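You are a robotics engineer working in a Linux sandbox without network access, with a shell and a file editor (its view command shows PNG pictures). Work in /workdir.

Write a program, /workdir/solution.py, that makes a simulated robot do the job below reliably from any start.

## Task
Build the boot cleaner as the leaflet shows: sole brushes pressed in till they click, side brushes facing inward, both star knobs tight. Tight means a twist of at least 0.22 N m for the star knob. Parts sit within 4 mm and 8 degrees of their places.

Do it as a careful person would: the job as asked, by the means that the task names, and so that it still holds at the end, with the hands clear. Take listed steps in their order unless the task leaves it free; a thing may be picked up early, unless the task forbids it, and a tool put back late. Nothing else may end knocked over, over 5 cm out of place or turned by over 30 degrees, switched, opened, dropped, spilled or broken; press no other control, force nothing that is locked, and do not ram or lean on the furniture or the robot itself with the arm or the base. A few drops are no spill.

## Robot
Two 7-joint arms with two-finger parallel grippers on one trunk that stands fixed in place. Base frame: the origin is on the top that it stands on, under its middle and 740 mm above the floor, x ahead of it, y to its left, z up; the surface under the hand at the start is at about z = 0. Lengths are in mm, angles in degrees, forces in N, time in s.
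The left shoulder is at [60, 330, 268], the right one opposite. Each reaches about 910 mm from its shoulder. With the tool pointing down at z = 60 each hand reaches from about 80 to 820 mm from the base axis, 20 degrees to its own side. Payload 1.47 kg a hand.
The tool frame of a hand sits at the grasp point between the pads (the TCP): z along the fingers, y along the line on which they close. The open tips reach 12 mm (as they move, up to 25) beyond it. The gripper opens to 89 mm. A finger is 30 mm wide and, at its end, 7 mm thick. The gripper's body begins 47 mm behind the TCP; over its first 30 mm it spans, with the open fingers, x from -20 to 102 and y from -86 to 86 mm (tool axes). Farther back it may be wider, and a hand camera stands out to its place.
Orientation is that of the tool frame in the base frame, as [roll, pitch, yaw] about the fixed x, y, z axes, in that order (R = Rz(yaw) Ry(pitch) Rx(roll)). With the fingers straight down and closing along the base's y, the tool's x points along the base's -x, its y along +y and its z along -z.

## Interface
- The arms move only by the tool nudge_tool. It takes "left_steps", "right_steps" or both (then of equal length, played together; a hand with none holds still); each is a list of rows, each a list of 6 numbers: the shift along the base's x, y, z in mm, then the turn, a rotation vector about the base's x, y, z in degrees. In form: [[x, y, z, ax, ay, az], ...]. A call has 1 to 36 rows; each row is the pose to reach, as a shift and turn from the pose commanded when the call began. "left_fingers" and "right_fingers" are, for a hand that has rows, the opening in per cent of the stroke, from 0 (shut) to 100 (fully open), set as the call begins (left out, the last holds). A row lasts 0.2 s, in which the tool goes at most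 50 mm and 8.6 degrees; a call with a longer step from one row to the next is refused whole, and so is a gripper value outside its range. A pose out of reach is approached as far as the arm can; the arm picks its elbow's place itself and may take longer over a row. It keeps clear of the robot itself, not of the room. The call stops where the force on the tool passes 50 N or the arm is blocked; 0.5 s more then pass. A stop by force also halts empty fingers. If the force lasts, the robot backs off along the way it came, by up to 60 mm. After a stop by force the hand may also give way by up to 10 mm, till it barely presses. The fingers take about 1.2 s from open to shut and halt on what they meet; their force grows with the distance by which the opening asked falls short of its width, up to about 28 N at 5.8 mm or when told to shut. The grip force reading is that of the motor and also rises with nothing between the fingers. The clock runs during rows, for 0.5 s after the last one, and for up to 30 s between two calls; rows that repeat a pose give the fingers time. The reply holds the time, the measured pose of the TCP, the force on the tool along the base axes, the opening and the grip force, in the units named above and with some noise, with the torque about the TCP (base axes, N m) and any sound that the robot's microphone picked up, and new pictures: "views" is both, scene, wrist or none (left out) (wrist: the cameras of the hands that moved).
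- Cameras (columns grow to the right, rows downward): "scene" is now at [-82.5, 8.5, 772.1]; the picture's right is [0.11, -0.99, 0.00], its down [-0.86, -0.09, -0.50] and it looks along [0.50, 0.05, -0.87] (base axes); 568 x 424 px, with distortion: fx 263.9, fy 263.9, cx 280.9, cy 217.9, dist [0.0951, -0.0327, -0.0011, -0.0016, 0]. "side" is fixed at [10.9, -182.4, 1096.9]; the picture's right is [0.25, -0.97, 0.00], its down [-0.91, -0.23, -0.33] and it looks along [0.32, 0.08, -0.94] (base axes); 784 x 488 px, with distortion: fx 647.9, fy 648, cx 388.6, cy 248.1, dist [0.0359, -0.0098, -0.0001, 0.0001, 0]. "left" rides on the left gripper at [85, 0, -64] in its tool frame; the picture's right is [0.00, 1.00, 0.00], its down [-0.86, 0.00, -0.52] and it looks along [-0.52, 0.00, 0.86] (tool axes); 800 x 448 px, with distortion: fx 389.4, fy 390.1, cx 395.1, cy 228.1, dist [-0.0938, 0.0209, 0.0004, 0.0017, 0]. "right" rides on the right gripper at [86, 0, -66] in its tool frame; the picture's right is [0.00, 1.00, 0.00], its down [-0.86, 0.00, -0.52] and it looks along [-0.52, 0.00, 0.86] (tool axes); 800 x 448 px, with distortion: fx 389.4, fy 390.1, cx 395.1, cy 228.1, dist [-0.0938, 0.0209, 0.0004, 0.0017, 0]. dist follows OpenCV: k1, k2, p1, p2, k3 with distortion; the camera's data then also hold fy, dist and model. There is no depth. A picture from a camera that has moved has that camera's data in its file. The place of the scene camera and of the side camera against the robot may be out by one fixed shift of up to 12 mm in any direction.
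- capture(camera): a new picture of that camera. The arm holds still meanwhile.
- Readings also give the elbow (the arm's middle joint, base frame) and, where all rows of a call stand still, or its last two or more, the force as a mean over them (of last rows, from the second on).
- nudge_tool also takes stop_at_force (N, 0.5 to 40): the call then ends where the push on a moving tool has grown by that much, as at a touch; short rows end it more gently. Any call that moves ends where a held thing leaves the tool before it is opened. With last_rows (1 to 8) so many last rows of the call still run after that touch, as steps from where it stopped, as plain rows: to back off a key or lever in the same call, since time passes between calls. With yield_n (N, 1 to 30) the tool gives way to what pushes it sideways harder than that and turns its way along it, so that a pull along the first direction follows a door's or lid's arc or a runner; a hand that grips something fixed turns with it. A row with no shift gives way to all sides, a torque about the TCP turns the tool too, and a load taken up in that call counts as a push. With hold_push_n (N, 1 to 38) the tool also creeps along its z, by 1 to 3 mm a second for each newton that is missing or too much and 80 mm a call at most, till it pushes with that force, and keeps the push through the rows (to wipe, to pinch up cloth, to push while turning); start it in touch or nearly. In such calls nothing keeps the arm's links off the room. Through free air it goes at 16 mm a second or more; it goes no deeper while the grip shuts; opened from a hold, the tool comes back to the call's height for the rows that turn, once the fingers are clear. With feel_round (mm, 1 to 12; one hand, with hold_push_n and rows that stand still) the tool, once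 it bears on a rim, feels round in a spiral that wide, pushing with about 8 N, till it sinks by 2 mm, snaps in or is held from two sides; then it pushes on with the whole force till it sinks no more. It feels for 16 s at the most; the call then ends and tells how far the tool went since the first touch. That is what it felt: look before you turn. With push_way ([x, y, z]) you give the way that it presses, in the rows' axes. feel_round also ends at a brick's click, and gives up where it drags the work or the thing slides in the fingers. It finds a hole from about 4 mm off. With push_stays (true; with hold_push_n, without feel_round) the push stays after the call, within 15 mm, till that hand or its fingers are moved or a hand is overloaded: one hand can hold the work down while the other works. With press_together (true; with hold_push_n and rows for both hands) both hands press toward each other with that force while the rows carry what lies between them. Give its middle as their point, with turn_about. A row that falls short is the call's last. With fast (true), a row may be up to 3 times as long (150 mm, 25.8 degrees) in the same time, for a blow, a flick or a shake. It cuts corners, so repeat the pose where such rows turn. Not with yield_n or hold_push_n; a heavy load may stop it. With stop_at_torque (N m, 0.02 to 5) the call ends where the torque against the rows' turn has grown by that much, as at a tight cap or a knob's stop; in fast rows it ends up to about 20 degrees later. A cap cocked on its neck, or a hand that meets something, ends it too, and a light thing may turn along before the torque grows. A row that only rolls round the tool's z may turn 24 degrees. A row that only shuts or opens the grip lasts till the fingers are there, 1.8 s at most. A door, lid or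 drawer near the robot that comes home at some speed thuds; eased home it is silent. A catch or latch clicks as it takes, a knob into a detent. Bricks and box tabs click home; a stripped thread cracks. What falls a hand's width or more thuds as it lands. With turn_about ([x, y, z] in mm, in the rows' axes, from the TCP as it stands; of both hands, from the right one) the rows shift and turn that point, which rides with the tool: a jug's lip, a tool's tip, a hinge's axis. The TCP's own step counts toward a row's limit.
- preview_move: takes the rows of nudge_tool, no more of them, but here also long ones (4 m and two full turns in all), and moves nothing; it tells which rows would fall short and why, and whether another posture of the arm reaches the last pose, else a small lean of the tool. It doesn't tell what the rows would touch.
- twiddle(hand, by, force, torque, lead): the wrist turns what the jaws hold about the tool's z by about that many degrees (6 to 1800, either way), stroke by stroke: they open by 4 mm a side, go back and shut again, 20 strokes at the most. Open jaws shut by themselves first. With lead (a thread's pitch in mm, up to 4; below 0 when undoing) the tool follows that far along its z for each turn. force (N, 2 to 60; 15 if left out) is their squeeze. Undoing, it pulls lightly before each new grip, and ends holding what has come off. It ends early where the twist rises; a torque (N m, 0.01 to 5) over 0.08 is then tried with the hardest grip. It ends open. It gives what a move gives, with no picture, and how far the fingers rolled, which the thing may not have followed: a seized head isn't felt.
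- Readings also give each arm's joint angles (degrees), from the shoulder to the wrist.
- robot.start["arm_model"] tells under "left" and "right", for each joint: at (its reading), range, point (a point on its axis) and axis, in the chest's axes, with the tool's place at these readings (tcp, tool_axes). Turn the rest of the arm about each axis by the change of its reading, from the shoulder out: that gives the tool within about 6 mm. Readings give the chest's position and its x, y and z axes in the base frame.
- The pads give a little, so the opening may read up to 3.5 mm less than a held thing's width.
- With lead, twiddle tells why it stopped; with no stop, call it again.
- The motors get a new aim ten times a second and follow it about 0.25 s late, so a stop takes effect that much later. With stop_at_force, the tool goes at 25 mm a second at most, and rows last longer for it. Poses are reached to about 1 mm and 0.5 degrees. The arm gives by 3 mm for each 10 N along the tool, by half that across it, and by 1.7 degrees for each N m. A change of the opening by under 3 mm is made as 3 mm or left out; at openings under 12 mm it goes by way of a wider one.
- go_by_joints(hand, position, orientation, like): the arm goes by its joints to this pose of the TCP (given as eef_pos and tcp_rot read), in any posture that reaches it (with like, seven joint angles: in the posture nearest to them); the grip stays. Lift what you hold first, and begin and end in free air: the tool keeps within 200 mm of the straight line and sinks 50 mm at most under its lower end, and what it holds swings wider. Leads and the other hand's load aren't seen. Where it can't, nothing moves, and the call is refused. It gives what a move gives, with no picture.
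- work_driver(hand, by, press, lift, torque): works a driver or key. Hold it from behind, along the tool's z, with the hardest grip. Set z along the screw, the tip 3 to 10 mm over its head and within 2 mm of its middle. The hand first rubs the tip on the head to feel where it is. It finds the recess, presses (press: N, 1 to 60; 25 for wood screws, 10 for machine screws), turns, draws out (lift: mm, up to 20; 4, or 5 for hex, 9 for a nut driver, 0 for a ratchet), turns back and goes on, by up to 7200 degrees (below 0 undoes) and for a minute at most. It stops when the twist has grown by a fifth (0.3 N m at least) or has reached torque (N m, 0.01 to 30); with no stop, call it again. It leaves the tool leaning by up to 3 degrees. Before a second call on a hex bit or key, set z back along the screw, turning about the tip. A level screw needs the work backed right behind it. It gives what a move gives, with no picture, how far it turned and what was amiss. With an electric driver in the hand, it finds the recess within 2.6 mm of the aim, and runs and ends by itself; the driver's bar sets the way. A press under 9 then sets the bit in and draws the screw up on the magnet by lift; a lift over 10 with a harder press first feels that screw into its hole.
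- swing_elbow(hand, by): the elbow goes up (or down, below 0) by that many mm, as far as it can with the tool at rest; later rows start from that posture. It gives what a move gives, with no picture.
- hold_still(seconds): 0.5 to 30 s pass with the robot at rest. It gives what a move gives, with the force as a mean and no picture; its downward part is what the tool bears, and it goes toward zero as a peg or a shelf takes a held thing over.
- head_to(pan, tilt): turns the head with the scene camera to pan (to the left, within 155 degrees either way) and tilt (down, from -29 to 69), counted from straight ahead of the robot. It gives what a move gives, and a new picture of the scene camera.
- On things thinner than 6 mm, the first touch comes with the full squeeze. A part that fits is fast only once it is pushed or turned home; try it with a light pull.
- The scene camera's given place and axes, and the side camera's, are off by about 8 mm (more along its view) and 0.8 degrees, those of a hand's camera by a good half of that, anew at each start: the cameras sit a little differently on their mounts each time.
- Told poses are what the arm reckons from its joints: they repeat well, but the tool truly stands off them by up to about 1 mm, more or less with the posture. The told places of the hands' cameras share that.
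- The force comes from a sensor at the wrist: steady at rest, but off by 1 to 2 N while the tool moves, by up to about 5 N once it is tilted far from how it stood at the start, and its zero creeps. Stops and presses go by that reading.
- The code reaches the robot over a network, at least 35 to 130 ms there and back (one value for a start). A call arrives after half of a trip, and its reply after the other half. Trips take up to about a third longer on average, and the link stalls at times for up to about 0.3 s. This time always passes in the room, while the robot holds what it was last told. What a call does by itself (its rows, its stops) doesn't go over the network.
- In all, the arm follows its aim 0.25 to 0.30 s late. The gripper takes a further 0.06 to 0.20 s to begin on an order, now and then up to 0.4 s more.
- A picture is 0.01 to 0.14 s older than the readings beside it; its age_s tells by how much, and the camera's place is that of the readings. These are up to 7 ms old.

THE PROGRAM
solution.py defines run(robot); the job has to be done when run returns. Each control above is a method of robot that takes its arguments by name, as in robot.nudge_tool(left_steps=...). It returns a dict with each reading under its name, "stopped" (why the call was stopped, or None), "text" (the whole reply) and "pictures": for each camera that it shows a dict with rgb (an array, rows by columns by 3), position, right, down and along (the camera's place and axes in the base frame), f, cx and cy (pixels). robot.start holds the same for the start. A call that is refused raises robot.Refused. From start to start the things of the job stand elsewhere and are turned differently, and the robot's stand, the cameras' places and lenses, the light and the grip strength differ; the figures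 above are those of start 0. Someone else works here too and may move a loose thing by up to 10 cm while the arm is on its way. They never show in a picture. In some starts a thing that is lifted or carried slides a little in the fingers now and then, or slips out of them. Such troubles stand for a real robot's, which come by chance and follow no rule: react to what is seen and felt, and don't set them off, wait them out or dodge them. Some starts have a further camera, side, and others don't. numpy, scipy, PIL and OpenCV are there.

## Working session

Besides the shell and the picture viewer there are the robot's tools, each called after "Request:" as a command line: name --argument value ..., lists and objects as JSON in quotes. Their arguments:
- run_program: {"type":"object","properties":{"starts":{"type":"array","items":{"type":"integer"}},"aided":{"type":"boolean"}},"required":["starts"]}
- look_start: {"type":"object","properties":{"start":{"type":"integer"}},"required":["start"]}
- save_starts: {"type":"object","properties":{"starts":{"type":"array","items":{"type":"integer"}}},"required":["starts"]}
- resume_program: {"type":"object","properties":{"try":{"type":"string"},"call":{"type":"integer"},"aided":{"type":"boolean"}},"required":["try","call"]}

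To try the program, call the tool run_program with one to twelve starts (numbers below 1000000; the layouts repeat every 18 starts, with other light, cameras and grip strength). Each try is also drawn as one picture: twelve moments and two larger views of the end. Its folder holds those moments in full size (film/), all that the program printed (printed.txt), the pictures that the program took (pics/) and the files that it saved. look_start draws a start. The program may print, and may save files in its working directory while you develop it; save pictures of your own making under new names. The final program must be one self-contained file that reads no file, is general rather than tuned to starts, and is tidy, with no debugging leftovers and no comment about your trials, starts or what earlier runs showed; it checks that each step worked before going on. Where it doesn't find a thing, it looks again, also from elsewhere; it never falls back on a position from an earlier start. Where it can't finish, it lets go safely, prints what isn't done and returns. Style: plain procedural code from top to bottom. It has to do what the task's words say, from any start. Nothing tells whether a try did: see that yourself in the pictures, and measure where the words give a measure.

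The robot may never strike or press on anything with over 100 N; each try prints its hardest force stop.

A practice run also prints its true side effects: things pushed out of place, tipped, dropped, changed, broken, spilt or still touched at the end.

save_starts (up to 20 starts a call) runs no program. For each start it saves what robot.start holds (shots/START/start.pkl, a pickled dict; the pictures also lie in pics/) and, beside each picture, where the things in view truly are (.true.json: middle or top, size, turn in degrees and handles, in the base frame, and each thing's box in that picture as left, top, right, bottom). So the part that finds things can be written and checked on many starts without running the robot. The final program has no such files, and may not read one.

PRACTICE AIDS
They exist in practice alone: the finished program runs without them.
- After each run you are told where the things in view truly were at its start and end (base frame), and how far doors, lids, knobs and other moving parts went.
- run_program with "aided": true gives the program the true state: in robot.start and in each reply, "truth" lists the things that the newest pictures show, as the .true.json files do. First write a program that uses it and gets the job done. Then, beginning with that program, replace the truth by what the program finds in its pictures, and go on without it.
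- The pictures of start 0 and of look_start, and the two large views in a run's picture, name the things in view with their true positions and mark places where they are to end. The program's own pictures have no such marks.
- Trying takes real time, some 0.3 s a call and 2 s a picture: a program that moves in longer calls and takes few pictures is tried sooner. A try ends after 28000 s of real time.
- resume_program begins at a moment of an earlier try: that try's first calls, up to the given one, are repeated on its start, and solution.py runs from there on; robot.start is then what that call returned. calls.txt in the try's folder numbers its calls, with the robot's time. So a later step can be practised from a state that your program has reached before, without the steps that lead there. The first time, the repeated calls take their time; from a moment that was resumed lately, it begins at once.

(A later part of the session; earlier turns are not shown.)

View /workdir/my/v.png

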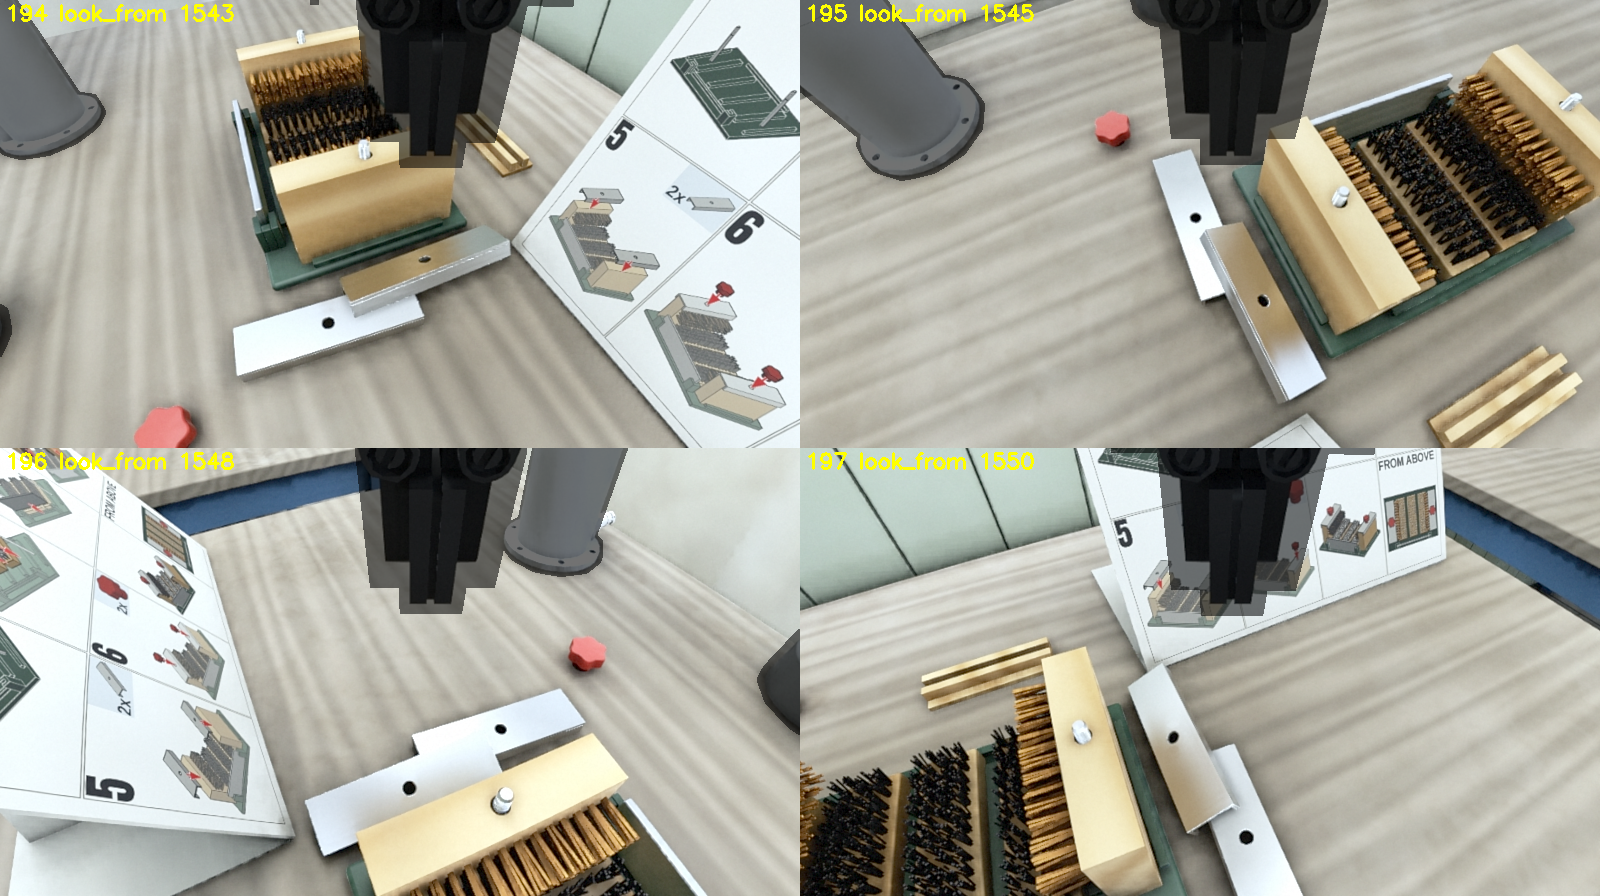

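```bash
cd /workdir; ls; wc -l src/*.py; cat mk.sh; cat src/a_head.py src/b_arm.py
```

```text
__pycache__
collect_tail.py
dat.py
dbg_tail.py
dev_tail.py
drag_tail.py
exp2_tail.py
exp_tail.py
fitfoot.py
inj_tail.py
kin.py
lab.py
lab2.py
lg.sh
lg2.sh
lib0.py
m2.py
m3.py
mk.sh
mkcases.py
mklay.py
my
p.py
pics
r1.py
r2.py
r3.py
r4.py
r5.py
r6.py
r7.py
runs
shots
solution.py
src
src_v1
src_v2
src_v3a
src_v3b
src_v4a
src_v4b
start0
t1.py
t10.py
t11.py
t12.py
t13.py
t14.py
t15.py
t16.py
t17.py
t18.py
t19.py
t2.py
t20.py
t21.py
t22.py
t23.py
t24.py
t25.py
t26.py
t3.py
t4.py
t5.py
t6.py
t7.py
t8.py
t9.py
test_tail.py
v1.py
v2.py
vis0.py
vw.py
  102 src/a_head.py
  138 src/b_arm.py
  169 src/b_shapes.py
   91 src/c_view.py
  151 src/d_find.py
  132 src/d_stray.py
  239 src/e_plan.py
  360 src/f_see.py
  326 src/g_steps.py
 1708 total
#!/bin/sh
cd /workdir; cat src/*.py > solution.py; [ "$1" = final ] || cat dev_tail.py >> solution.py; python3 -m py_compile solution.py && wc -l solution.py
"""Builds the boot cleaner in the leaflet's order, with both hands and their cameras.

Poses are 4 x 4 matrices; lengths are in mm and angles in degrees. A part's own frame lies in the
middle of its underside, with x along its length and z up. The foot's frame lies on the table
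between its two rods, with x pointing away from the slots of the mud bar.
"""
import itertools
from contextlib import suppress
from operator import itemgetter
from types import SimpleNamespace

import cv2
import numpy as np
from scipy.ndimage import gaussian_filter
from scipy.spatial.transform import Rotation

HANDS = {"left": 1, "right": -1}  # the side of the trunk that each arm stands on
FULL_OPENING = 88.8
FLIP = np.diag([1.0, -1.0, -1.0, 1.0])  # from an upright frame to a tool that points down
first, second = itemgetter(0), itemgetter(1)


class Trouble(Exception):
    """A step didn't work."""


class Lost(Trouble):
    """A part isn't where it should be, and has to be looked for. Holds the part and what happened."""


# ---------------------------------------------------------------- poses

def pose(x=0.0, y=0.0, z=0.0, yaw=0.0, pitch=0.0, roll=0.0):
    out = np.eye(4)
    out[:3, :3] = Rotation.from_euler("xyz", [roll, pitch, yaw], degrees=True).as_matrix()
    out[:3, 3] = x, y, z
    return out


def shift_and_turn(six):
    """The pose that a shift and a rotation vector stand for."""
    out = np.eye(4)
    out[:3, :3] = cv2.Rodrigues(np.radians(np.asarray(six[3:], float)))[0]
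    out[:3, 3] = six[:3]
    return out


def difference(start, end):
    """The shift and the rotation vector, in the base's axes, that lead from one pose to another."""
    turn = Rotation.from_matrix(end[:3, :3] @ start[:3, :3].T).as_rotvec(degrees=True)
    return np.concatenate([end[:3, 3] - start[:3, 3], turn])


def apart(one, other):
    """The distance and the angle between two poses."""
    return np.linalg.norm(difference(one, other).reshape(2, 3), axis=1)


def inv(frame):
    return np.linalg.inv(frame)


def carry(frame, points):
    return np.asarray(points, float) @ frame[:3, :3].T + frame[:3, 3]


def yaw_of(frame):
    return np.degrees(np.arctan2(frame[1, 0], frame[0, 0]))


def tilt_of(frame):
    return np.degrees(np.arccos(np.clip(frame[2, 2], -1, 1)))


def level(frame):
    return pose(*frame[:3, 3], yaw_of(frame))


def wrap(angle):
    return (angle + 180.0) % 360.0 - 180.0


def raised(frame, by):
    return pose(z=by) @ frame


def at_height(frame, z):
    return raised(frame, z - frame[2, 3])


def tip_length(opening):
    """How far the finger tips reach beyond the TCP; the fingers swing on links of 55 mm."""
    return np.sqrt(55.0 ** 2 - (opening / 2 - 8.9) ** 2) - 30.0


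def tips_gain(width, narrower):
    return tip_length(narrower) - tip_length(width)


def other_hand(hand):
    return next(name for name in HANDS if name != hand)


# ---------------------------------------------------------------- the arms

def tool_pose(w, hand):
    roll, pitch, yaw = w.reply[hand + "_tcp_rot"]
    return pose(*w.reply[hand + "_eef_pos"], yaw, pitch, roll)


def joints(w, hand):
    return np.array(w.reply[hand + "_joint angles"], float)


def opening(w, hand):
    return w.reply[hand + "_opening"]


def shoulder(w, hand):
    return np.array(w.robot.start["arm_model"][hand]["point"][0][:2])


def bearing_of(w, hand, frame):
    """The direction and the distance from a shoulder to a frame, seen from above."""
    out = frame[:2, 3] - shoulder(w, hand)
    return np.degrees(np.arctan2(out[1], out[0])), np.linalg.norm(out)


def forward(w, hand, angles):
    """The tool's pose at these joint angles, and its shift and turn for a degree of each joint."""
    arm = w.robot.start["arm_model"][hand]
    frame, points, axes = np.eye(4), [], []
    frame[:3, 3] = w.robot.start["chest position"]
    for point, axis, turn in zip(arm["point"], arm["axis"], np.subtract(angles, arm["at"])):
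        points.append(carry(frame, point))
        axes.append(frame[:3, :3] @ axis)
        step = shift_and_turn([0, 0, 0, *np.multiply(axis, turn)])
        step[:3, 3] = point - step[:3, :3] @ point
        frame = frame @ step
    tool = np.eye(4)
    tool[:3, :3], tool[:3, 3] = np.transpose(arm["tool_axes"]), arm["tcp"]
    tool = frame @ tool
    return tool, np.hstack([np.radians(np.cross(axes, tool[:3, 3] - points)), axes]).T


def posture(w, hand, goal, swivel=0.0):
    """Joint angles with the elbow up that bring the tool to the goal, or None.

    The swivel is the forearm's roll. Rolled over, the wrist stands beyond the hand, which lets
    the hand come close to its own shoulder.
    """
    arm = w.robot.start["arm_model"][hand]
    bearing, reach = bearing_of(w, hand, goal)
    sense, reach = np.sign(arm["axis"][0][2]), reach + (140 if swivel else 0)
    angles = np.array([sense * bearing, reach / 5 - 90, 0, 190 - reach / 6, swivel, -50 if swivel else 60,
                       wrap(sense * (bearing - yaw_of(goal)) - swivel)])
    weights = np.array([1, 1, 1, 3, 3, 3, 0.004, 0.1 if swivel else 0.002])
    for _ in range(25):
        tool, slopes = forward(w, hand, angles)
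        miss = weights * np.append(difference(tool, goal), [-angles[2], swivel - angles[4]])
        step = np.linalg.lstsq(weights[:, None] * np.vstack([slopes, np.eye(7)[[2, 4]]]), miss, rcond=None)[0]
        angles += step / max(1, abs(step).max() / 20)
        if abs(step).max() < 0.05:
            break
    angles[6] = wrap(angles[6])
    low, high = np.transpose(arm["range"])
    return angles if np.linalg.norm(miss[:6]) < 1 and np.all((angles > low + 4) & (angles < high - 4)) else None


def take_reply(w, hand, reply, aim=None):
    """Keeps a reply, and the pose that the hand is now commanded to. Tells whether it got to the aim."""
    w.reply = reply
    measured = tool_pose(w, hand)
    reached = aim is not None and not reply["stopped"] and np.all(apart(aim, measured) < [5, 2])
    w.aim[hand] = aim if reached else measured
    w.clicked |= "snap" in reply["text"] or "click" in reply["text"]
    if w.held and hand == w.hand:
        w.held.frame = measured @ w.held.grip
        if "left the tool" in (reply["stopped"] or "") or opening(w, hand) < w.held.width - 3:
            raise Lost(w.held, "slipped in the fingers")
    return reached


def poses_along(start, goals, step):
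    """Poses on straight ways from goal to goal, at most `step` mm and 8 degrees apart."""
    poses = []
    for goal in goals:
        count = max(1, int(np.ceil(max(apart(start, goal) / [step, 8]))))
        for way in np.linspace(0, difference(start, goal), count + 1)[1:]:
            poses.append(shift_and_turn([0, 0, 0, *way[3:]]) @ start)
            poses[-1][:3, 3] = start[:3, 3] + way[:3]
        start = goal
    return poses


def rows_of(start, poses):
    """The rows that lead through the poses; their turns go on smoothly past half a turn."""
    rows = [np.zeros(6)]
    for row in (difference(start, frame) for frame in poses):
        if np.linalg.norm(row[3:] - rows[-1][3:]) > 180:
            row[3:] *= 1 - 360 / np.linalg.norm(row[3:])
        rows.append(row)
    return [row.tolist() for row in rows[1:]]


def move(w, hand, *goals, step=40.0, width=None, **options):
    """Goes straight from goal to goal, by at most `step` mm a row. Tells whether it got there."""
    if width is not None:
        options[hand + "_fingers"] = float(np.clip(100 * width / FULL_OPENING, 0, 100))
    poses = poses_along(w.aim[hand], goals, step)
    for start in range(0, len(poses), 36):
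        batch = poses[start:start + 36]
        reply = w.robot.nudge_tool(**{hand + "_steps": rows_of(w.aim[hand], batch)}, **options)
        if not take_reply(w, hand, reply, batch[-1]):
            return False
    return True


def in_reach(w, hand, *goals):
    """Whether the arm can go straight from goal to goal without meeting the robot or a joint's end."""
    rows = rows_of(w.aim[hand], poses_along(w.aim[hand], goals, 30))
    rows = rows[::-(len(rows) // 36 + 1)][::-1]
    return "fall short" not in w.robot.preview_move(**{hand + "_steps": rows})["text"]


def swing(w, hand, goal, angles):
    """Goes by the joints to the goal and posture, in stages if the wrist rolls over. Tells whether it got there."""
    stages = np.linspace(joints(w, hand), angles, 4 if abs(joints(w, hand)[4] - angles[4]) > 90 else 2)
    for aim, like in zip([forward(w, hand, stage)[0] for stage in stages[1:-1]] + [goal], stages[1:]):
        turn = Rotation.from_matrix(aim[:3, :3]).as_euler("xyz", degrees=True)
        try:
            reply = w.robot.go_by_joints(hand=hand, position=aim[:3, 3].tolist(), orientation=turn.tolist(),
                                         like=like.tolist())
        except w.robot.Refused:
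            return False
        take_reply(w, hand, reply, aim)
        if reply["stopped"]:
            return False
    return True
```

```bash
cd /workdir; cat src/b_shapes.py src/c_view.py
```

```text
# ---------------------------------------------------------------- shapes

def box(x0, x1, y0, y1, z0, z1, stuff=None):
    """A block. One of bristles, or of no stuff named, hides things but has no crisp edges to fit."""
    return SimpleNamespace(low=np.array([x0, min(y0, y1), z0], float), high=np.array([x1, max(y0, y1), z1], float),
                           round=False, stuff=stuff, crisp=stuff not in (None, "black", "tawny"))


def peg(x, y, radius, z0, z1, stuff=None, lobes=0.0):
    """An upright cylinder, with six lobes if they are given a height. A flat one is the rim of a hole."""
    solid = box(x - radius, x + radius, y - radius, y + radius, z0, z1, stuff)
    solid.round, solid.lobes = True, lobes
    return solid


STUFFS = (None, "table", "green", "metal", "wood", "black", "tawny", "red")  # black and tawny are bristles
ROD, ROD_TOP, PLATE_TOP, KNOB_DOWN = 108.0, 109.0, 12.0, 100.0
PLATE = box(-97.5, 84.6, -134.6, 134.6, 0, 9.8, "green")  # its top edges are rounded, so they show lower
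FOOT = [PLATE] + [box(x, x + 5.5, -74.5, 74.5, 12.3, 18.7, "green") for x in (71.2, -76.7)]
for s in (-1, 1):
    FOOT += [box(-59.5, 59.5, y0 * s, y1 * s, 12.3, 18.7, "green")
             for y0, y1 in ((22.2, 33.7), (78.2, 91.6), (124.3, 130.6))]
    FOOT += [box(x0, x1, y0 * s, 97.6 * s, 12.3, 39.8, "green")
             for x0, x1, y0 in ((-97, -91.5, 78.3), (-83.4, -77.8, 78.3), (-91.5, -83.4, 91.2))]
    FOOT += [peg(0, ROD * s, 3.8, 12.3, ROD_TOP, "metal")]
SHAPES = {
    "foot": FOOT,
    "sole brush": [box(-70, 70, -20.7, 20.7, 1.5, 17, "wood"), box(-66, 66, -18.5, 18.5, 17, 38, "black")],
    "mud bar": [box(-90, 90, -3, 3, 0, 45, "metal")],
    "side brush": [box(-70, 70, -15, 15, 0, 85, "wood"), box(-66, 66, 15, 41, 33, 70, "tawny"),
                   *(peg(0, 0, 5, z, z, "wood") for z in (0, 85))],
    "rain cover": [box(-70, 70, -19, 19, 13, 15, "metal"), box(-70, 70, 16, 19, 0, 13, "metal"),
                   box(-70, 70, -19, -16, 0, 13, "metal"), *(peg(0, 0, 4.7, z, z, "metal") for z in (13, 15))],
    "star knob": [peg(0, 0, 16.2, 12.5, 23.5, "red", lobes=1.6), peg(0, 0, 9, 0, 12.5, "red")],
    "rest": [box(-60, 60, -20, 20, 0, 18, "wood")],
    "leaflet": [box(-97 + z * 0.36, 97, -210, 210, z, z + 33) for z in range(0, 240, 33)],
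    "head's post": [peg(0, 0, 56, 0, 70), peg(0, 0, 44, 70, 420)],
    "arm's base": [peg(0, 0, 66, 0, 12), peg(0, 0, 50, 0, 160), peg(0, 0, 68, 160, 330)],
}
HAND = [box(-20, 20, -52, 52, -80, -47), box(-57, 40, -52, 52, -150, -78), box(20, 112, -46, 46, -110, -58),
        peg(0, 0, 48, -300, -150)]


def thing(kind, frame, exact=True, place=None):
    """A thing on the table. Its frame is exact where it stands upright on the table or has a place on the foot.

    One that is held also has its grip, which is its frame in the tool's.
    """
    return SimpleNamespace(kind=kind, frame=frame, solids=SHAPES[kind], exact=exact, place=place,
                           grip=None, width=None, side=0, marks=None)


def finger_solids(width):
    """The two fingers at this opening, in the tool's frame."""
    tip = tip_length(width)
    steps = ((8, tip - 12, tip), (16, tip - 50, tip - 11), (25, tip - 62, tip - 50), (48, -60, tip - 62))
    return [box(-15, 15, s * width / 2, s * (width / 2 + thick), z0, z1)
            for s in (-1, 1) for thick, z0, z1 in steps]


def corners(solid):
    if not solid.round:
        return np.array(list(itertools.product(*zip(solid.low, solid.high))))
    ring = [(np.cos(angle), np.sin(angle), z) for angle in np.radians(range(0, 360, 30)) for z in (-1, 1)]
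    return (solid.low + solid.high) / 2 + (solid.high - solid.low) / 2 * ring


def filling(solids, spacing=14):
    """Points that fill the solids."""
    points = []
    for solid in solids:
        grid = np.array(list(itertools.product(*(np.linspace(low, high, int((high - low) / spacing) + 2)
                                                 for low, high in zip(solid.low, solid.high)))))
        points.append(grid[distances(grid, solid) < 2])
    return np.vstack(points)


def distances(points, solid):
    """How far each point lies outside a solid."""
    half = (solid.high - solid.low) / 2
    off = abs(points - solid.low - half)
    if solid.round:
        off[:, 0], off[:, 1] = np.hypot(off[:, 0], off[:, 1]), 0
    return np.linalg.norm(np.maximum(off - half, 0), axis=1) + np.minimum((off - half).max(axis=1), 0)


def room(points, things):
    """The least distance from the points to the things, counted up to 40 mm."""
    least = 40.0
    for other in things:
        local = carry(inv(other.frame), points)
        local = local[np.all(abs(local[:, :2]) < (260 if other.kind in ("foot", "leaflet") else 135), axis=1)]
        least = min([least] + [distances(local, solid).min() for solid in other.solids if len(local)])
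    return least


def lowest_of(kind, frame):
    return min(carry(frame, corners(solid))[:, 2].min() for solid in SHAPES[kind])


def body_of(other):
    """Points that fill a thing where it is."""
    return carry(other.frame, filling(other.solids))


def middle_of(other):
    return body_of(other).mean(axis=0)


def skyline(things):
    """A map, in cells of 5 mm, of how high the things stand within 20 mm of each place."""
    points = np.vstack([body_of(other) for other in things])
    tops = np.zeros((500, 500), np.float32)
    np.maximum.at(tops, cells(points), points[:, 2])
    return cv2.dilate(tops, cv2.getStructuringElement(cv2.MORPH_ELLIPSE, (9, 9)))


def cells(points):
    return tuple(np.clip(np.round(points[:, :2].T / 5).astype(int) + 250, 0, 499))


def clear_of(tops, tool, points):
    """The tool's pose at the height where its points pass 15 mm over the skyline."""
    placed = carry(tool, points)
    return raised(tool, (tops[cells(placed)] - placed[:, 2]).max() + 15)


def meet(starts, rays, solid):
    """After how many lengths each ray enters a solid, inf if it doesn't; and through which axis's face."""
    margin = 0.05 + solid.round * 0.15 * (solid.high - solid.low) * [1, 1, 0]
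    one, other = (solid.low + margin - starts) / (rays + 1e-9), (solid.high - margin - starts) / (rays + 1e-9)
    faces, leave = np.minimum(one, other), np.maximum(one, other).min(axis=1)
    enter = np.maximum(faces.max(axis=1), 0)
    return np.where((leave > enter) & (solid.high[2] > solid.low[2]), enter, np.inf), faces.argmax(axis=1)


def hidden(points, eye, solids):
    """Which points have a solid between them and the eye."""
    return np.any([meet(points, eye - points, solid)[0] < 1 for solid in solids], axis=0)


def edges_of(solid, eye):
    """The edges of a solid as pairs of ends; for a round one, those that make its outline from the eye."""
    if not solid.round:
        ends = corners(solid)
        return [(ends[i], ends[i | bit]) for i in range(8) for bit in (1, 2, 4) if not i & bit]
    middle, radius = (solid.low + solid.high)[:2] / 2, (solid.high[0] - solid.low[0]) / 2
    half = 30 if solid.lobes else 12
    angles = np.arctan2(*(eye[:2] - middle)[::-1]) + np.linspace(-0.5, 1.5, 2 * half + 1) * np.pi
    rim = middle + ((radius + solid.lobes * np.cos(6 * angles)) * [np.cos(angles), np.sin(angles)]).T
    ends = sorted((solid.high[2], solid.low[2]), key=lambda z: abs(z - eye[2]))
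    near, far = (np.insert(rim, 2, z, axis=1) for z in ends)
    edges = list(zip(near[:-1], near[1:]))
    if solid.high[2] > solid.low[2]:
        edges += list(zip(far[:half], far[1:])) + [(far[0], near[0]), (far[half], near[half])]
    return edges


def edge_points(solids, eye):
    """Points along the crisp edges, about six pixels apart, and the edges' directions there."""
    points, ways = [], []
    for start, end in (edge for solid in solids if solid.crisp for edge in edges_of(solid, eye)):
        sight = start + end - 2 * eye
        count = int(np.linalg.norm(np.cross(end - start, sight)) / (sight @ sight) * 130) + 1
        points.append(start + np.outer((np.arange(count) + 1) / (count + 1), end - start))
        ways.append(np.tile((end - start) / np.linalg.norm(end - start), (count, 1)))
    return np.vstack(points), np.vstack(ways)


# ---------------------------------------------------------------- pictures

def make_view(w, hand, picture):
    """A hand camera's picture, with the pose that the robot tells for the camera."""
    told = np.eye(4)
    left, _, right = np.linalg.svd(np.transpose([picture["right"], picture["down"], picture["along"]]))
    told[:3, :3], told[:3, 3] = left @ right, picture["position"]
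    colour = cv2.GaussianBlur(picture["rgb"].astype(np.float32), (0, 0), 0.8) / 255
    view = SimpleNamespace(hand=hand, picture=picture, told=told, colour=colour, tool=tool_pose(w, hand),
                           opening=opening(w, hand), classes=None)
    blank_robot(w, view)
    return view


def eye_of(w, view):
    return view.told @ w.mount[view.hand]


def project(view, eye, points):
    """The pixels of points in the base frame, seen from the camera pose `eye`."""
    picture = view.picture
    seen = (points - eye[:3, 3]) @ eye[:3, :3]
    depth = np.maximum(seen[..., 2], 1.0)
    x, y = seen[..., 0] / depth, seen[..., 1] / depth
    k1, k2, p1, p2, k3 = picture["dist"]
    r2 = np.minimum(x * x + y * y, 2.5)
    bulge = 1 + r2 * (k1 + r2 * (k2 + r2 * k3))
    return np.stack([picture["f"] * (x * bulge + 2 * p1 * x * y + p2 * (r2 + 2 * x * x)) + picture["cx"],
                     picture["fy"] * (y * bulge + 2 * p2 * x * y + p1 * (r2 + 2 * y * y)) + picture["cy"]], -1)


def sample(image, pixels, way=cv2.INTER_LINEAR):
    return cv2.remap(image, pixels.astype(np.float32), None, way)


def blank_out(w, view, frame, solids, margin):
    """Marks the pixels that these solids cover as telling nothing."""
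    eye, covered = eye_of(w, view), np.zeros(view.free.shape, np.uint8)
    for solid in solids:
        ends = carry(frame, corners(solid))
        points = np.vstack([np.linspace(one, other, 7) for one, other in itertools.combinations(ends, 2)])
        points = points[(points - eye[:3, 3]) @ eye[:3, 2] > 15]
        if len(points):
            cv2.fillConvexPoly(covered, cv2.convexHull(project(view, eye, points).astype(np.int32)), 1)
    view.free[cv2.dilate(covered, np.ones((margin, margin), np.uint8)) > 0] = 0


def blank_robot(w, view):
    view.free = np.ones(view.colour.shape[:2], np.float32)
    blank_out(w, view, view.tool, finger_solids(view.opening), 9 if view.hand in w.calibrated else 37)
    for member in w.trunk:
        blank_out(w, view, member.frame, member.solids, 3)


def ramp(value, start, end):
    return np.clip((value - start) / (end - start), 0, 1)


def shades_of(w, view):
    """The light, the warmth and the tint of each pixel, against the table's."""
    grid = np.moveaxis(np.mgrid[80:700:6, -600:600:6, 0:1][..., 0], 0, -1)
    pixels, logs = project(view, eye_of(w, view), grid), np.log(view.colour + 0.04)
    table = sample(logs, pixels)[sample(view.free, pixels) > 0.99]
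    tint = table @ [-0.5, 1, -0.5]
    r, g, b = np.moveaxis(logs - np.median(table[tint < np.percentile(tint, 25) + 0.04], axis=0), -1, 0)
    return (r + g + b) / 3, r - b, g - (r + b) / 2


def class_map(w, view, name):
    """How well each pixel fits a class of colour.

    Black and tawny are bristles. In strong light both wood and metal come out white.
    """
    if view.classes is None:
        light, warmth, tint = shades_of(w, view)
        glow = np.log((view.colour[..., 0] + 0.04) / (view.colour[..., 2] + 0.04))
        white = ramp(light, 0.15, 0.3) * ramp(glow, 0.16, 0.08)
        red = ramp(tint, -0.12, -0.25)
        wood = ramp(warmth + 0.6 * light, 0.12, 0.3) * ramp(warmth, -0.2, -0.1) * (1 - red) * (1 - white)
        green = ramp(tint, 0.03, 0.08) * ramp(tint - warmth / 2, 0.05, 0.15) * (1 - wood)
        dark = ramp(light, -0.35, -1.2) * (1 - green)
        metal = np.maximum(white, ramp(warmth, -0.05, -0.14) * (1 - green) * (1 - dark) * (1 - wood))
        tuft = np.ones((2 * int(2600 / max(view.told[2, 3], 150)) + 1,) * 2, np.uint8)
        rough = cv2.morphologyEx(light, cv2.MORPH_CLOSE, tuft) - cv2.morphologyEx(light, cv2.MORPH_OPEN, tuft)
        black = cv2.morphologyEx(dark * ramp(warmth, 0.7, 0.45) * (1 - red), cv2.MORPH_CLOSE, tuft)
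        tawny = cv2.morphologyEx(ramp(warmth, 0.3, 0.6) * (1 - red), cv2.MORPH_CLOSE, tuft) * ramp(rough, 0.15, 0.45)
        wood = np.maximum(wood, white)
        maps = dict(green=green, red=red, wood=wood, metal=metal, dark=dark, black=black, tawny=tawny)
        view.classes = {key: np.uint8(255 * image + 0.5) for key, image in maps.items()}
    return view.classes[name] / np.float32(255)
```

```bash
cd /workdir; cat src/d_find.py src/d_stray.py
```

```text
# ---------------------------------------------------------------- finding things

# What each thing looks like from above. A cue is a class of colour at a height: it fills the first
# rectangles (x0, x1, y0, y1) and is missing from the second ones.
CUES = {
    "foot": [("green", 10, [(-95, 82, -132, 132)],
              [(-116, -102, -135, 135), (89, 103, -135, 135), (-98, 85, 139, 153), (-98, 85, -153, -139)])],
    "leaflet": [("metal", 5, [(-95, -50, -205, 205)], [(-130, -100, -210, 210)]),
                ("metal", 25, [(-95, -65, 150, 205)], [(-95, -65, 214, 250)]),
                ("metal", 25, [(-95, -65, -205, -150)], [(-95, -65, -250, -214)])],
    "sole brush": [("black", 28, [(-62, 62, -14, 14)], [(-70, 70, 25, 33), (-70, 70, -33, -25)]),
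                   ("black", 28, [(-64, -46, -14, 14)], [(-86, -74, -16, 16)]),
                   ("black", 28, [(46, 64, -14, 14)], [(74, 86, -16, 16)])],
    "mud bar": [("metal", 45, [(-88, 88, -2, 2)], [(-88, 88, 6, 12), (-88, 88, -12, -6)]),
                ("metal", 45, [(-88, -70, -2, 2), (70, 88, -2, 2)], [(-108, -94, -2, 2), (94, 108, -2, 2)])],
    "rest": [("wood", 12, [(-56, 56, 7, 17), (-56, 56, -17, -7)], [(-56, 56, 26, 34), (-56, 56, -34, -26)]),
             ("metal", 51, [(-88, 88, -2, 2)], [(-88, 88, 6, 12), (-88, 88, -12, -6)]),
             ("metal", 51, [(-88, -70, -2, 2), (70, 88, -2, 2)], [(-108, -94, -2, 2), (94, 108, -2, 2)])],
    "side brush": [("wood", 85, [(-68, 68, -13, 13)], [(-70, 70, -40, -20), (-90, -74, -15, 15), (74, 90, -15, 15)]),
                   ("wood", 85, [(-14, -7, -10, 10), (7, 14, -10, 10), (-7, 7, 7, 12), (-7, 7, -12, -7)], [(-2, 2, -2, 2)]),
                   ("tawny", 62, [(-60, 60, 22, 38)], [(-60, 60, 50, 58), (-60, 60, -34, -18)])],
    "rain cover": [("metal", 15, [(-68, 68, -17, 17)], [(-70, 70, 23, 31), (-70, 70, -31, -23)]),
                   ("metal", 15, [(-68, -54, -17, 17), (54, 68, -17, 17)], [(-84, -74, -19, 19), (74, 84, -19, 19)]),
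                   ("dark", 15, [(-2, 2, -2, 2)], [(-14, -7, -10, 10), (7, 14, -10, 10)])],
    "star knob": [("red", 20, [(-11, 11, -11, 11)],
                   [(-28, -21, -20, 20), (21, 28, -20, 20), (-20, 20, 21, 28), (-20, 20, -28, -21)])],
}
TABLE = (20, 720, -660, 660)


def top_view(w, views, name, height, xs, ys):
    """A class of colour on a level plane, as the mean over the pictures; undecided where none shows it."""
    grid = np.stack(np.meshgrid(xs, ys, [height], indexing="ij"), -1)[:, :, 0]
    total = weights = np.zeros(grid.shape[:2])
    for view in views:
        eye = eye_of(w, view)
        pixels = project(view, eye, grid)
        weight = sample(view.free, pixels) * (eye[2, 3] / np.linalg.norm(grid - eye[:3, 3], axis=2)) ** 8
        total, weights = total + weight * sample(class_map(w, view, name), pixels), weights + weight
    return ((total + 0.0008) / (weights + 0.002)).astype(np.float32)


def stencil(inside, outside, yaw, cell):
    """The kernel that takes the mean over some rectangles less the mean over others."""
    half = int(max(np.hypot(max(-x0, x1), max(-y0, y1)) for x0, x1, y0, y1 in inside + outside) / cell) + 2
    grid = np.moveaxis(np.mgrid[-half:half + 1, -half:half + 1], 0, -1) * cell @ pose(yaw=yaw)[:2, :2]
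    x, y = grid[..., 0], grid[..., 1]
    inner, outer = (sum(ramp(np.min([x - x0, x1 - x, y - y0, y1 - y], axis=0), -cell / 2, cell / 2)
                        for x0, x1, y0, y1 in rectangles) for rectangles in (inside, outside))
    return (inner / inner.sum() - outer / outer.sum()).astype(np.float32)


def find(w, views, kind, count=1, area=TABLE, floor=0):
    """The likeliest places of an upright thing of a kind within an area, as (likeness, frame)."""
    cell = 5.0 if kind in ("foot", "leaflet") else 2.0
    rim, cues = 50 * cell, CUES[kind]
    xs, ys = np.arange(area[0] - rim, area[1] + rim, cell), np.arange(area[2] - rim, area[3] + rim, cell)
    maps = [top_view(w, views, name, floor + height, xs, ys) for name, height, _, _ in cues]
    best, best_yaw = np.zeros((2, len(xs), len(ys)))
    span = {"star knob": 1, "side brush": 360, "leaflet": 360}.get(kind, 180)
    for yaw in np.arange(0, span, 2 if kind in ("mud bar", "rest") else 4):
        fits = [cv2.filter2D(image, -1, stencil(inside, outside, yaw, cell))
                for image, (_, _, inside, outside) in zip(maps, cues)]
        likeness = (np.mean(fits, axis=0) + np.min(fits, axis=0)) / 2
        best_yaw[likeness > best] = yaw
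        best = np.maximum(best, likeness)
    x, y = np.meshgrid(xs, ys, indexing="ij")
    best[(x < area[0]) | (x > area[1]) | (y < area[2]) | (y > area[3])] = 0
    found = []
    for _ in range(count):
        at = np.unravel_index(best.argmax(), best.shape)
        frame = pose(x[at], y[at], floor, best_yaw[at])
        found.append((best[at], frame))
        along, across = np.moveaxis((np.stack([x - x[at], y - y[at]], -1)) @ frame[:2, :2], -1, 0)
        best[(abs(along) < (32 if kind == "star knob" else 120)) & (abs(across) < 36)] = 0
    return found


def find_edges(image, pixels, normals, reach):
    """How far along its normal the nearest strong edge lies from each pixel, and how strong it is."""
    steps = np.arange(-reach - 1, reach + 1.1, 0.5)
    lines = pixels[:, None] + steps[:, None] * normals[:, None]
    beside = normals[:, None, ::-1] * [1.5, -1.5]
    profile = sum(sample(image, lines + k * beside, cv2.INTER_CUBIC) for k in (-1, 0, 1)) / 3
    slope = np.linalg.norm(np.atleast_3d(profile[:, 2:] - profile[:, :-2]), axis=2)
    before, here, after = slope[:, :-2], slope[:, 1:-1], slope[:, 2:]
    peaks = here * (here >= before) * (here >= after)
    at = np.arange(len(pixels)), np.argmax(peaks * np.exp(-0.5 * (steps[2:-2] / reach) ** 2), axis=1)
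    shift = 0.25 * (before - after)[at] / ((before - 2 * here + after)[at] - 1e-9)
    level = np.atleast_3d(profile[:, 2:-2]).mean(axis=2)[at]
    return steps[2:-2][at[1]] + np.clip(shift, -0.25, 0.25), peaks[at] / (abs(level) + 0.04)


def match_edges(view, eye, frame, solids, others, reach, image):
    """Pairs the visible edge points of solids with edges in a picture, and tells how clear each edge is."""
    local_eye = carry(inv(frame), eye[:3, 3])
    points, ways = edge_points(solids, local_eye)
    placed = carry(frame, points)
    pixels = project(view, eye, placed)
    shown = ~hidden(points, local_eye, solids) & (sample(view.free, pixels[None])[0] > 0.99)
    shown &= np.all((pixels > 3) & (pixels < np.subtract(view.free.shape[::-1], 4)), axis=1)
    for other in others:
        back = inv(other.frame)
        shown &= ~hidden(carry(back, placed), carry(back, eye[:3, 3]), other.solids)
    points, pixels = points[shown], pixels[shown]
    normals = (project(view, eye, carry(frame, points + 0.1 * ways[shown])) - pixels)[:, ::-1] * [1, -1]
    normals /= np.linalg.norm(normals, axis=1, keepdims=True) + 1e-9
    offsets, strength = find_edges(image, pixels, normals, reach) if shown.any() else np.zeros((2, 0))
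    return SimpleNamespace(points=points, pixels=pixels + offsets[:, None] * normals, normals=normals,
                           offsets=offsets, clarity=np.sqrt(ramp(strength, 0.02, 0.2)))


def fit(w, views, frame, solids, slack, reaches=(6, 4, 3, 2), others=(), name=None, calibrate=False):
    """Lays the edges of solids on the edges in pictures.

    The slack tells how far the frame may shift (along, across, up) and turn. With a name, only the
    outline of that class of colour counts. With calibrate, the seat of the camera on its hand is
    fitted too. Gives the frame, and the share of the visible edge points that lie on a clear edge.
    """
    hand, share, axes = views[0].hand, 0.0, level(frame)
    slack = np.concatenate([slack, np.multiply([8, 8, 12, 1, 1, 1], calibrate)])
    mounts, guess = dict(w.mount), np.zeros(np.count_nonzero(slack))

    def unpack(values):
        change = np.zeros(12)
        change[slack > 0] = values * slack[slack > 0]
        eyes = [view.told @ mounts[view.hand] @ shift_and_turn(change[6:]) for view in views]
        return axes @ shift_and_turn(change[:6]) @ inv(axes) @ frame, eyes

    def misses(values):
        placed, eyes = unpack(values)
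        return np.concatenate([np.sum((project(view, eye, carry(placed, match.points)) - match.pixels) * match.normals, 1)
                               for view, eye, match in zip(views, eyes, matches)])

    for reach in reaches:
        placed, eyes = unpack(guess)
        matches = [match_edges(view, eye, placed, solids, others, reach,
                               class_map(w, view, name) if name else view.colour) for view, eye in zip(views, eyes)]
        miss, clarity = misses(guess), np.concatenate([match.clarity for match in matches])
        for _ in range(4):
            slopes = np.transpose([(misses(guess + step) - miss) / 1e-3 for step in np.eye(len(guess)) * 1e-3])
            weighted = slopes.T * clarity / (1 + (miss / max(0.6, reach / 3)) ** 2)
            guess = guess - np.linalg.solve(weighted @ slopes + np.eye(len(guess)), weighted @ miss + guess)
            miss = misses(guess)
        share = np.sum(clarity[abs(miss) < 1.2]) / max(len(miss), 30)
    placed, eyes = unpack(guess)
    if calibrate:
        w.mount[hand] = inv(views[0].told) @ eyes[0]
    return placed, share




# ---------------------------------------------------------------- finding a part that has strayed

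# A stray part may lie any way up, on anything. It shows where the pictures differ from what the
# known things would look like, in colours that are learned from the first look round.
STRIDE = 3  # only every third pixel is used
BINS = (40, 48, 48)  # of light, warmth and tint


def render(w, view):
    """What face of a known thing each pixel shows (twice its stuff, plus one if it faces up), and its depth."""
    picture, eye, free = view.picture, eye_of(w, view), view.free[::STRIDE, ::STRIDE]
    lens = np.array([[picture["f"], 0, picture["cx"]], [0, picture["fy"], picture["cy"]], [0, 0, 1]])
    pixels = np.argwhere(free >= 0)[:, ::-1] * float(STRIDE)
    rays = np.insert(cv2.undistortPoints(pixels, lens, np.array(picture["dist"]))[:, 0], 2, 1, axis=1) @ eye[:3, :3].T
    depth = eye[2, 3] / np.maximum(-rays[:, 2], 1e-3)
    ground = eye[:2, 3] + depth[:, None] * rays[:, :2]
    faces = 3 * np.all((ground > TABLE[::2]) & (ground < TABLE[1::2]), axis=1)
    for other in obstacles(w):
        start, local = carry(inv(other.frame), eye[:3, 3]), rays @ other.frame[:3, :3]
        ends = np.vstack([corners(solid) for solid in other.solids])
        near = np.flatnonzero(meet(start, local, box(*np.ravel([ends.min(0), ends.max(0)], "F")))[0] < depth)
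        for solid in other.solids:
            enter, axis = meet(start, local[near], solid)
            hit = enter < depth[near]
            depth[near[hit]] = enter[hit]
            faces[near[hit]] = 2 * STUFFS.index(solid.stuff) + (abs(other.frame[2, axis[hit]]) > 0.7)
    return faces.reshape(free.shape) * (free > 0), depth.reshape(free.shape).astype(np.float32)


def colour_bins(w, view):
    shades = np.dstack(shades_of(w, view))[::STRIDE, ::STRIDE]
    steps = ((shades - [-2.8, -0.8, -0.9]) / [0.1, 0.06, 0.025]).astype(int)
    return np.ravel_multi_index(steps.transpose(2, 0, 1), BINS, mode="clip")


def frequencies(bins):
    counts = np.bincount(bins, minlength=np.prod(BINS)).reshape(BINS) / max(len(bins), 1)
    return (0.8 * gaussian_filter(counts, 1) + 0.2 * gaussian_filter(counts, 3)).ravel().astype(np.float32)


def learn_colours(w, views):
    """Notes how often each colour shows on the sides and on the tops of each stuff."""
    faces, bins = np.array([render(w, view)[0] for view in views]), np.array([colour_bins(w, view) for view in views])
    w.colours = np.array([frequencies(bins[faces == face]) for face in range(2 * len(STUFFS))])


def clues_in(w, view):
    """The log odds, for each stuff, slope and pixel, that the pixel shows this stuff and not what is known there."""
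    (faces, depth), bins, free = render(w, view), colour_bins(w, view), view.free[::STRIDE, ::STRIDE] > 0
    fits = w.colours[:, bins]
    known = np.max([fit * cv2.dilate(np.uint8(faces == face), None) for face, fit in enumerate(fits)], axis=0)
    known = 0.9 * known + 0.1 * frequencies(bins[free])[bins] + 0.05 * fits[4:].max(axis=0)
    slopes = np.stack([fits[::2] * (1 - up) + fits[1::2] * up for up in (0.1, 0.5, 0.9)], axis=1)
    odds = np.clip(np.log((slopes + 1e-5) / (known + 1e-5)), -3, 3 * (faces > 1)) * free
    odds[..., [0, -1], :] = odds[..., [0, -1]] = 0
    return SimpleNamespace(view=view, eye=eye_of(w, view).astype(np.float32), odds=odds.astype(np.float32), depth=depth)


def skin_of(kind):
    """Points spread over a part's outside, with their normals and stuffs, and the areas that show from each way."""
    solids, patches = SHAPES[kind], []
    for solid, axis, sign in itertools.product(solids, range(3), (-1, 1)):
        size = solid.high - solid.low
        area, order = np.delete(size, axis).prod(), np.argsort(np.where(np.arange(3) == axis, np.inf, size))
        count = int(area / (20 if solid.round else 110)) + 2
        for number in range(count) if size[2] else ():
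            unit, normal = np.zeros(3), np.eye(3)[axis] * sign
            unit[order] = (number * 0.618 + 0.3) % 1 * 2 - 1, (2 * number + 1) / count - 1, sign
            if solid.round:
                unit[:2] *= abs(unit[:2]).max() / np.linalg.norm(unit[:2])
                normal = normal if axis == 2 else unit * [1, 1, 0]
            patches.append((solid.low + (unit + 1) * size / 2, normal, STUFFS.index(solid.stuff), area / count))
    points, normals, stuffs, areas = map(np.array, zip(*patches))
    ways = Rotation.random(300, 0).apply([0, 0, 1])
    areas = areas * [~hidden(points + 0.3 * normals, 1e3 * way, solids) for way in ways]
    middle, outside = points.mean(axis=0), areas.any(axis=0)
    return SimpleNamespace(kind=kind, middle=middle, points=np.float32(points - middle)[outside], ways=ways,
                           normals=normals[outside], stuffs=stuffs[outside],
                           areas=4 * areas[:, outside] / areas.max(axis=0).sum())


def support(clues, skin, frames):
    """How well the clues bear out a part with its middle at each frame: the odds over the area that it covers."""
    turns, middles = np.float32(frames[:, :3, :3]), np.float32(frames[:, :3, 3])
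    points = skin.points @ turns.transpose(0, 2, 1) + middles[:, None]
    slopes, total = np.digitize(turns[:, 2] @ skin.normals.T, (0.4, 0.8)), 0
    for clue in clues:
        toward = np.einsum("ni,nij->nj", clue.eye[:3, 3] - middles, turns)
        toward /= np.linalg.norm(toward, axis=1, keepdims=True)
        areas = skin.areas[np.argmax(toward @ skin.ways.T, axis=1)] * np.maximum(toward @ skin.normals.T, 0)
        pixels = np.clip(project(clue.view, clue.eye, points) / STRIDE + 0.5, 0, np.array(clue.depth.shape[::-1]) - 1)
        columns, rows = pixels.astype(int).transpose(2, 0, 1)
        in_front = (points - clue.eye[:3, 3]) @ clue.eye[:3, 2] < clue.depth[rows, columns] + 4
        total += np.sum(areas * in_front * clue.odds[skin.stuffs, slopes, rows, columns], axis=1)
    return total / len(clues) - 1.5 * np.maximum(-points[..., 2] - 1, 0).mean(axis=1)


def frames_of(shifts, angles):
    frames = np.tile(np.eye(4), (len(shifts), 1, 1))
    frames[:, :3, :3], frames[:, :3, 3] = Rotation.from_euler("xyz", angles, degrees=True).as_matrix(), shifts
    return frames


def climb(clues, skin, frames, step, tries, dice):
    """Each frame, or the best supported of some tries at random near it; the best first."""
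    wobble = dice.normal(size=(len(frames), tries, 6)) * np.linspace(0, step, tries)[:, None]
    wobble = wobble.reshape(-1, 6) * ((1, 1, 1, 4, 4, 4) if skin.kind == "star knob" else (1, 1, 1, 3, 1, 1))
    tried = np.repeat(frames, tries, axis=0) @ frames_of(wobble[:, :3], wobble[:, 3:])
    scores = support(clues, skin, tried)
    best = scores.reshape(-1, tries).argmax(axis=1) + np.arange(len(frames)) * tries
    return tried[best[np.argsort(-scores[best])]]


def likely_frames(clues, skin, area):
    """The frames that the clues bear out best for a part in an area, one for each way up and round."""
    dice, heat = np.random.default_rng(0), 0
    grid = np.mgrid[area[0]:area[1]:8, area[2]:area[3]:8, 4:140:8].reshape(3, -1, 17).transpose(1, 2, 0)
    for clue in clues:
        pixels = project(clue.view, clue.eye, grid) / STRIDE
        odds = cv2.GaussianBlur(clue.odds[np.unique(skin.stuffs)].max(axis=(0, 1)), (0, 0), 2)
        heat += sample(odds, pixels) * ((grid - clue.eye[:3, 3]) @ clue.eye[:3, 2] < sample(clue.depth, pixels))
    hot = grid.reshape(-1, 3)[np.argsort(-heat.ravel())[:500]]
    spans = 180, 90 if skin.kind == "star knob" else 30, 180
    frames = climb(clues, skin, frames_of(dice.choice(hot, 5000), dice.uniform(-1, 1, (5000, 3)) * spans), 0, 1, dice)
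    for count, step in ((200, 10), (130, 10), (80, 8), (50, 8), (30, 6), (20, 5), (10, 4), (5, 3)):
        frames = climb(clues, skin, frames[:count], step, 2000 // count, dice)
    frames = np.array([frames[0] @ pose(yaw=yaw, roll=roll) for yaw in (0, 180) for roll in (0, 90, 180, 270)])
    for step in (6, 5, 4, 3, 2, 2, 1):
        frames = climb(clues, skin, frames, step, 150, dice)
    return frames @ pose(*-skin.middle)
```

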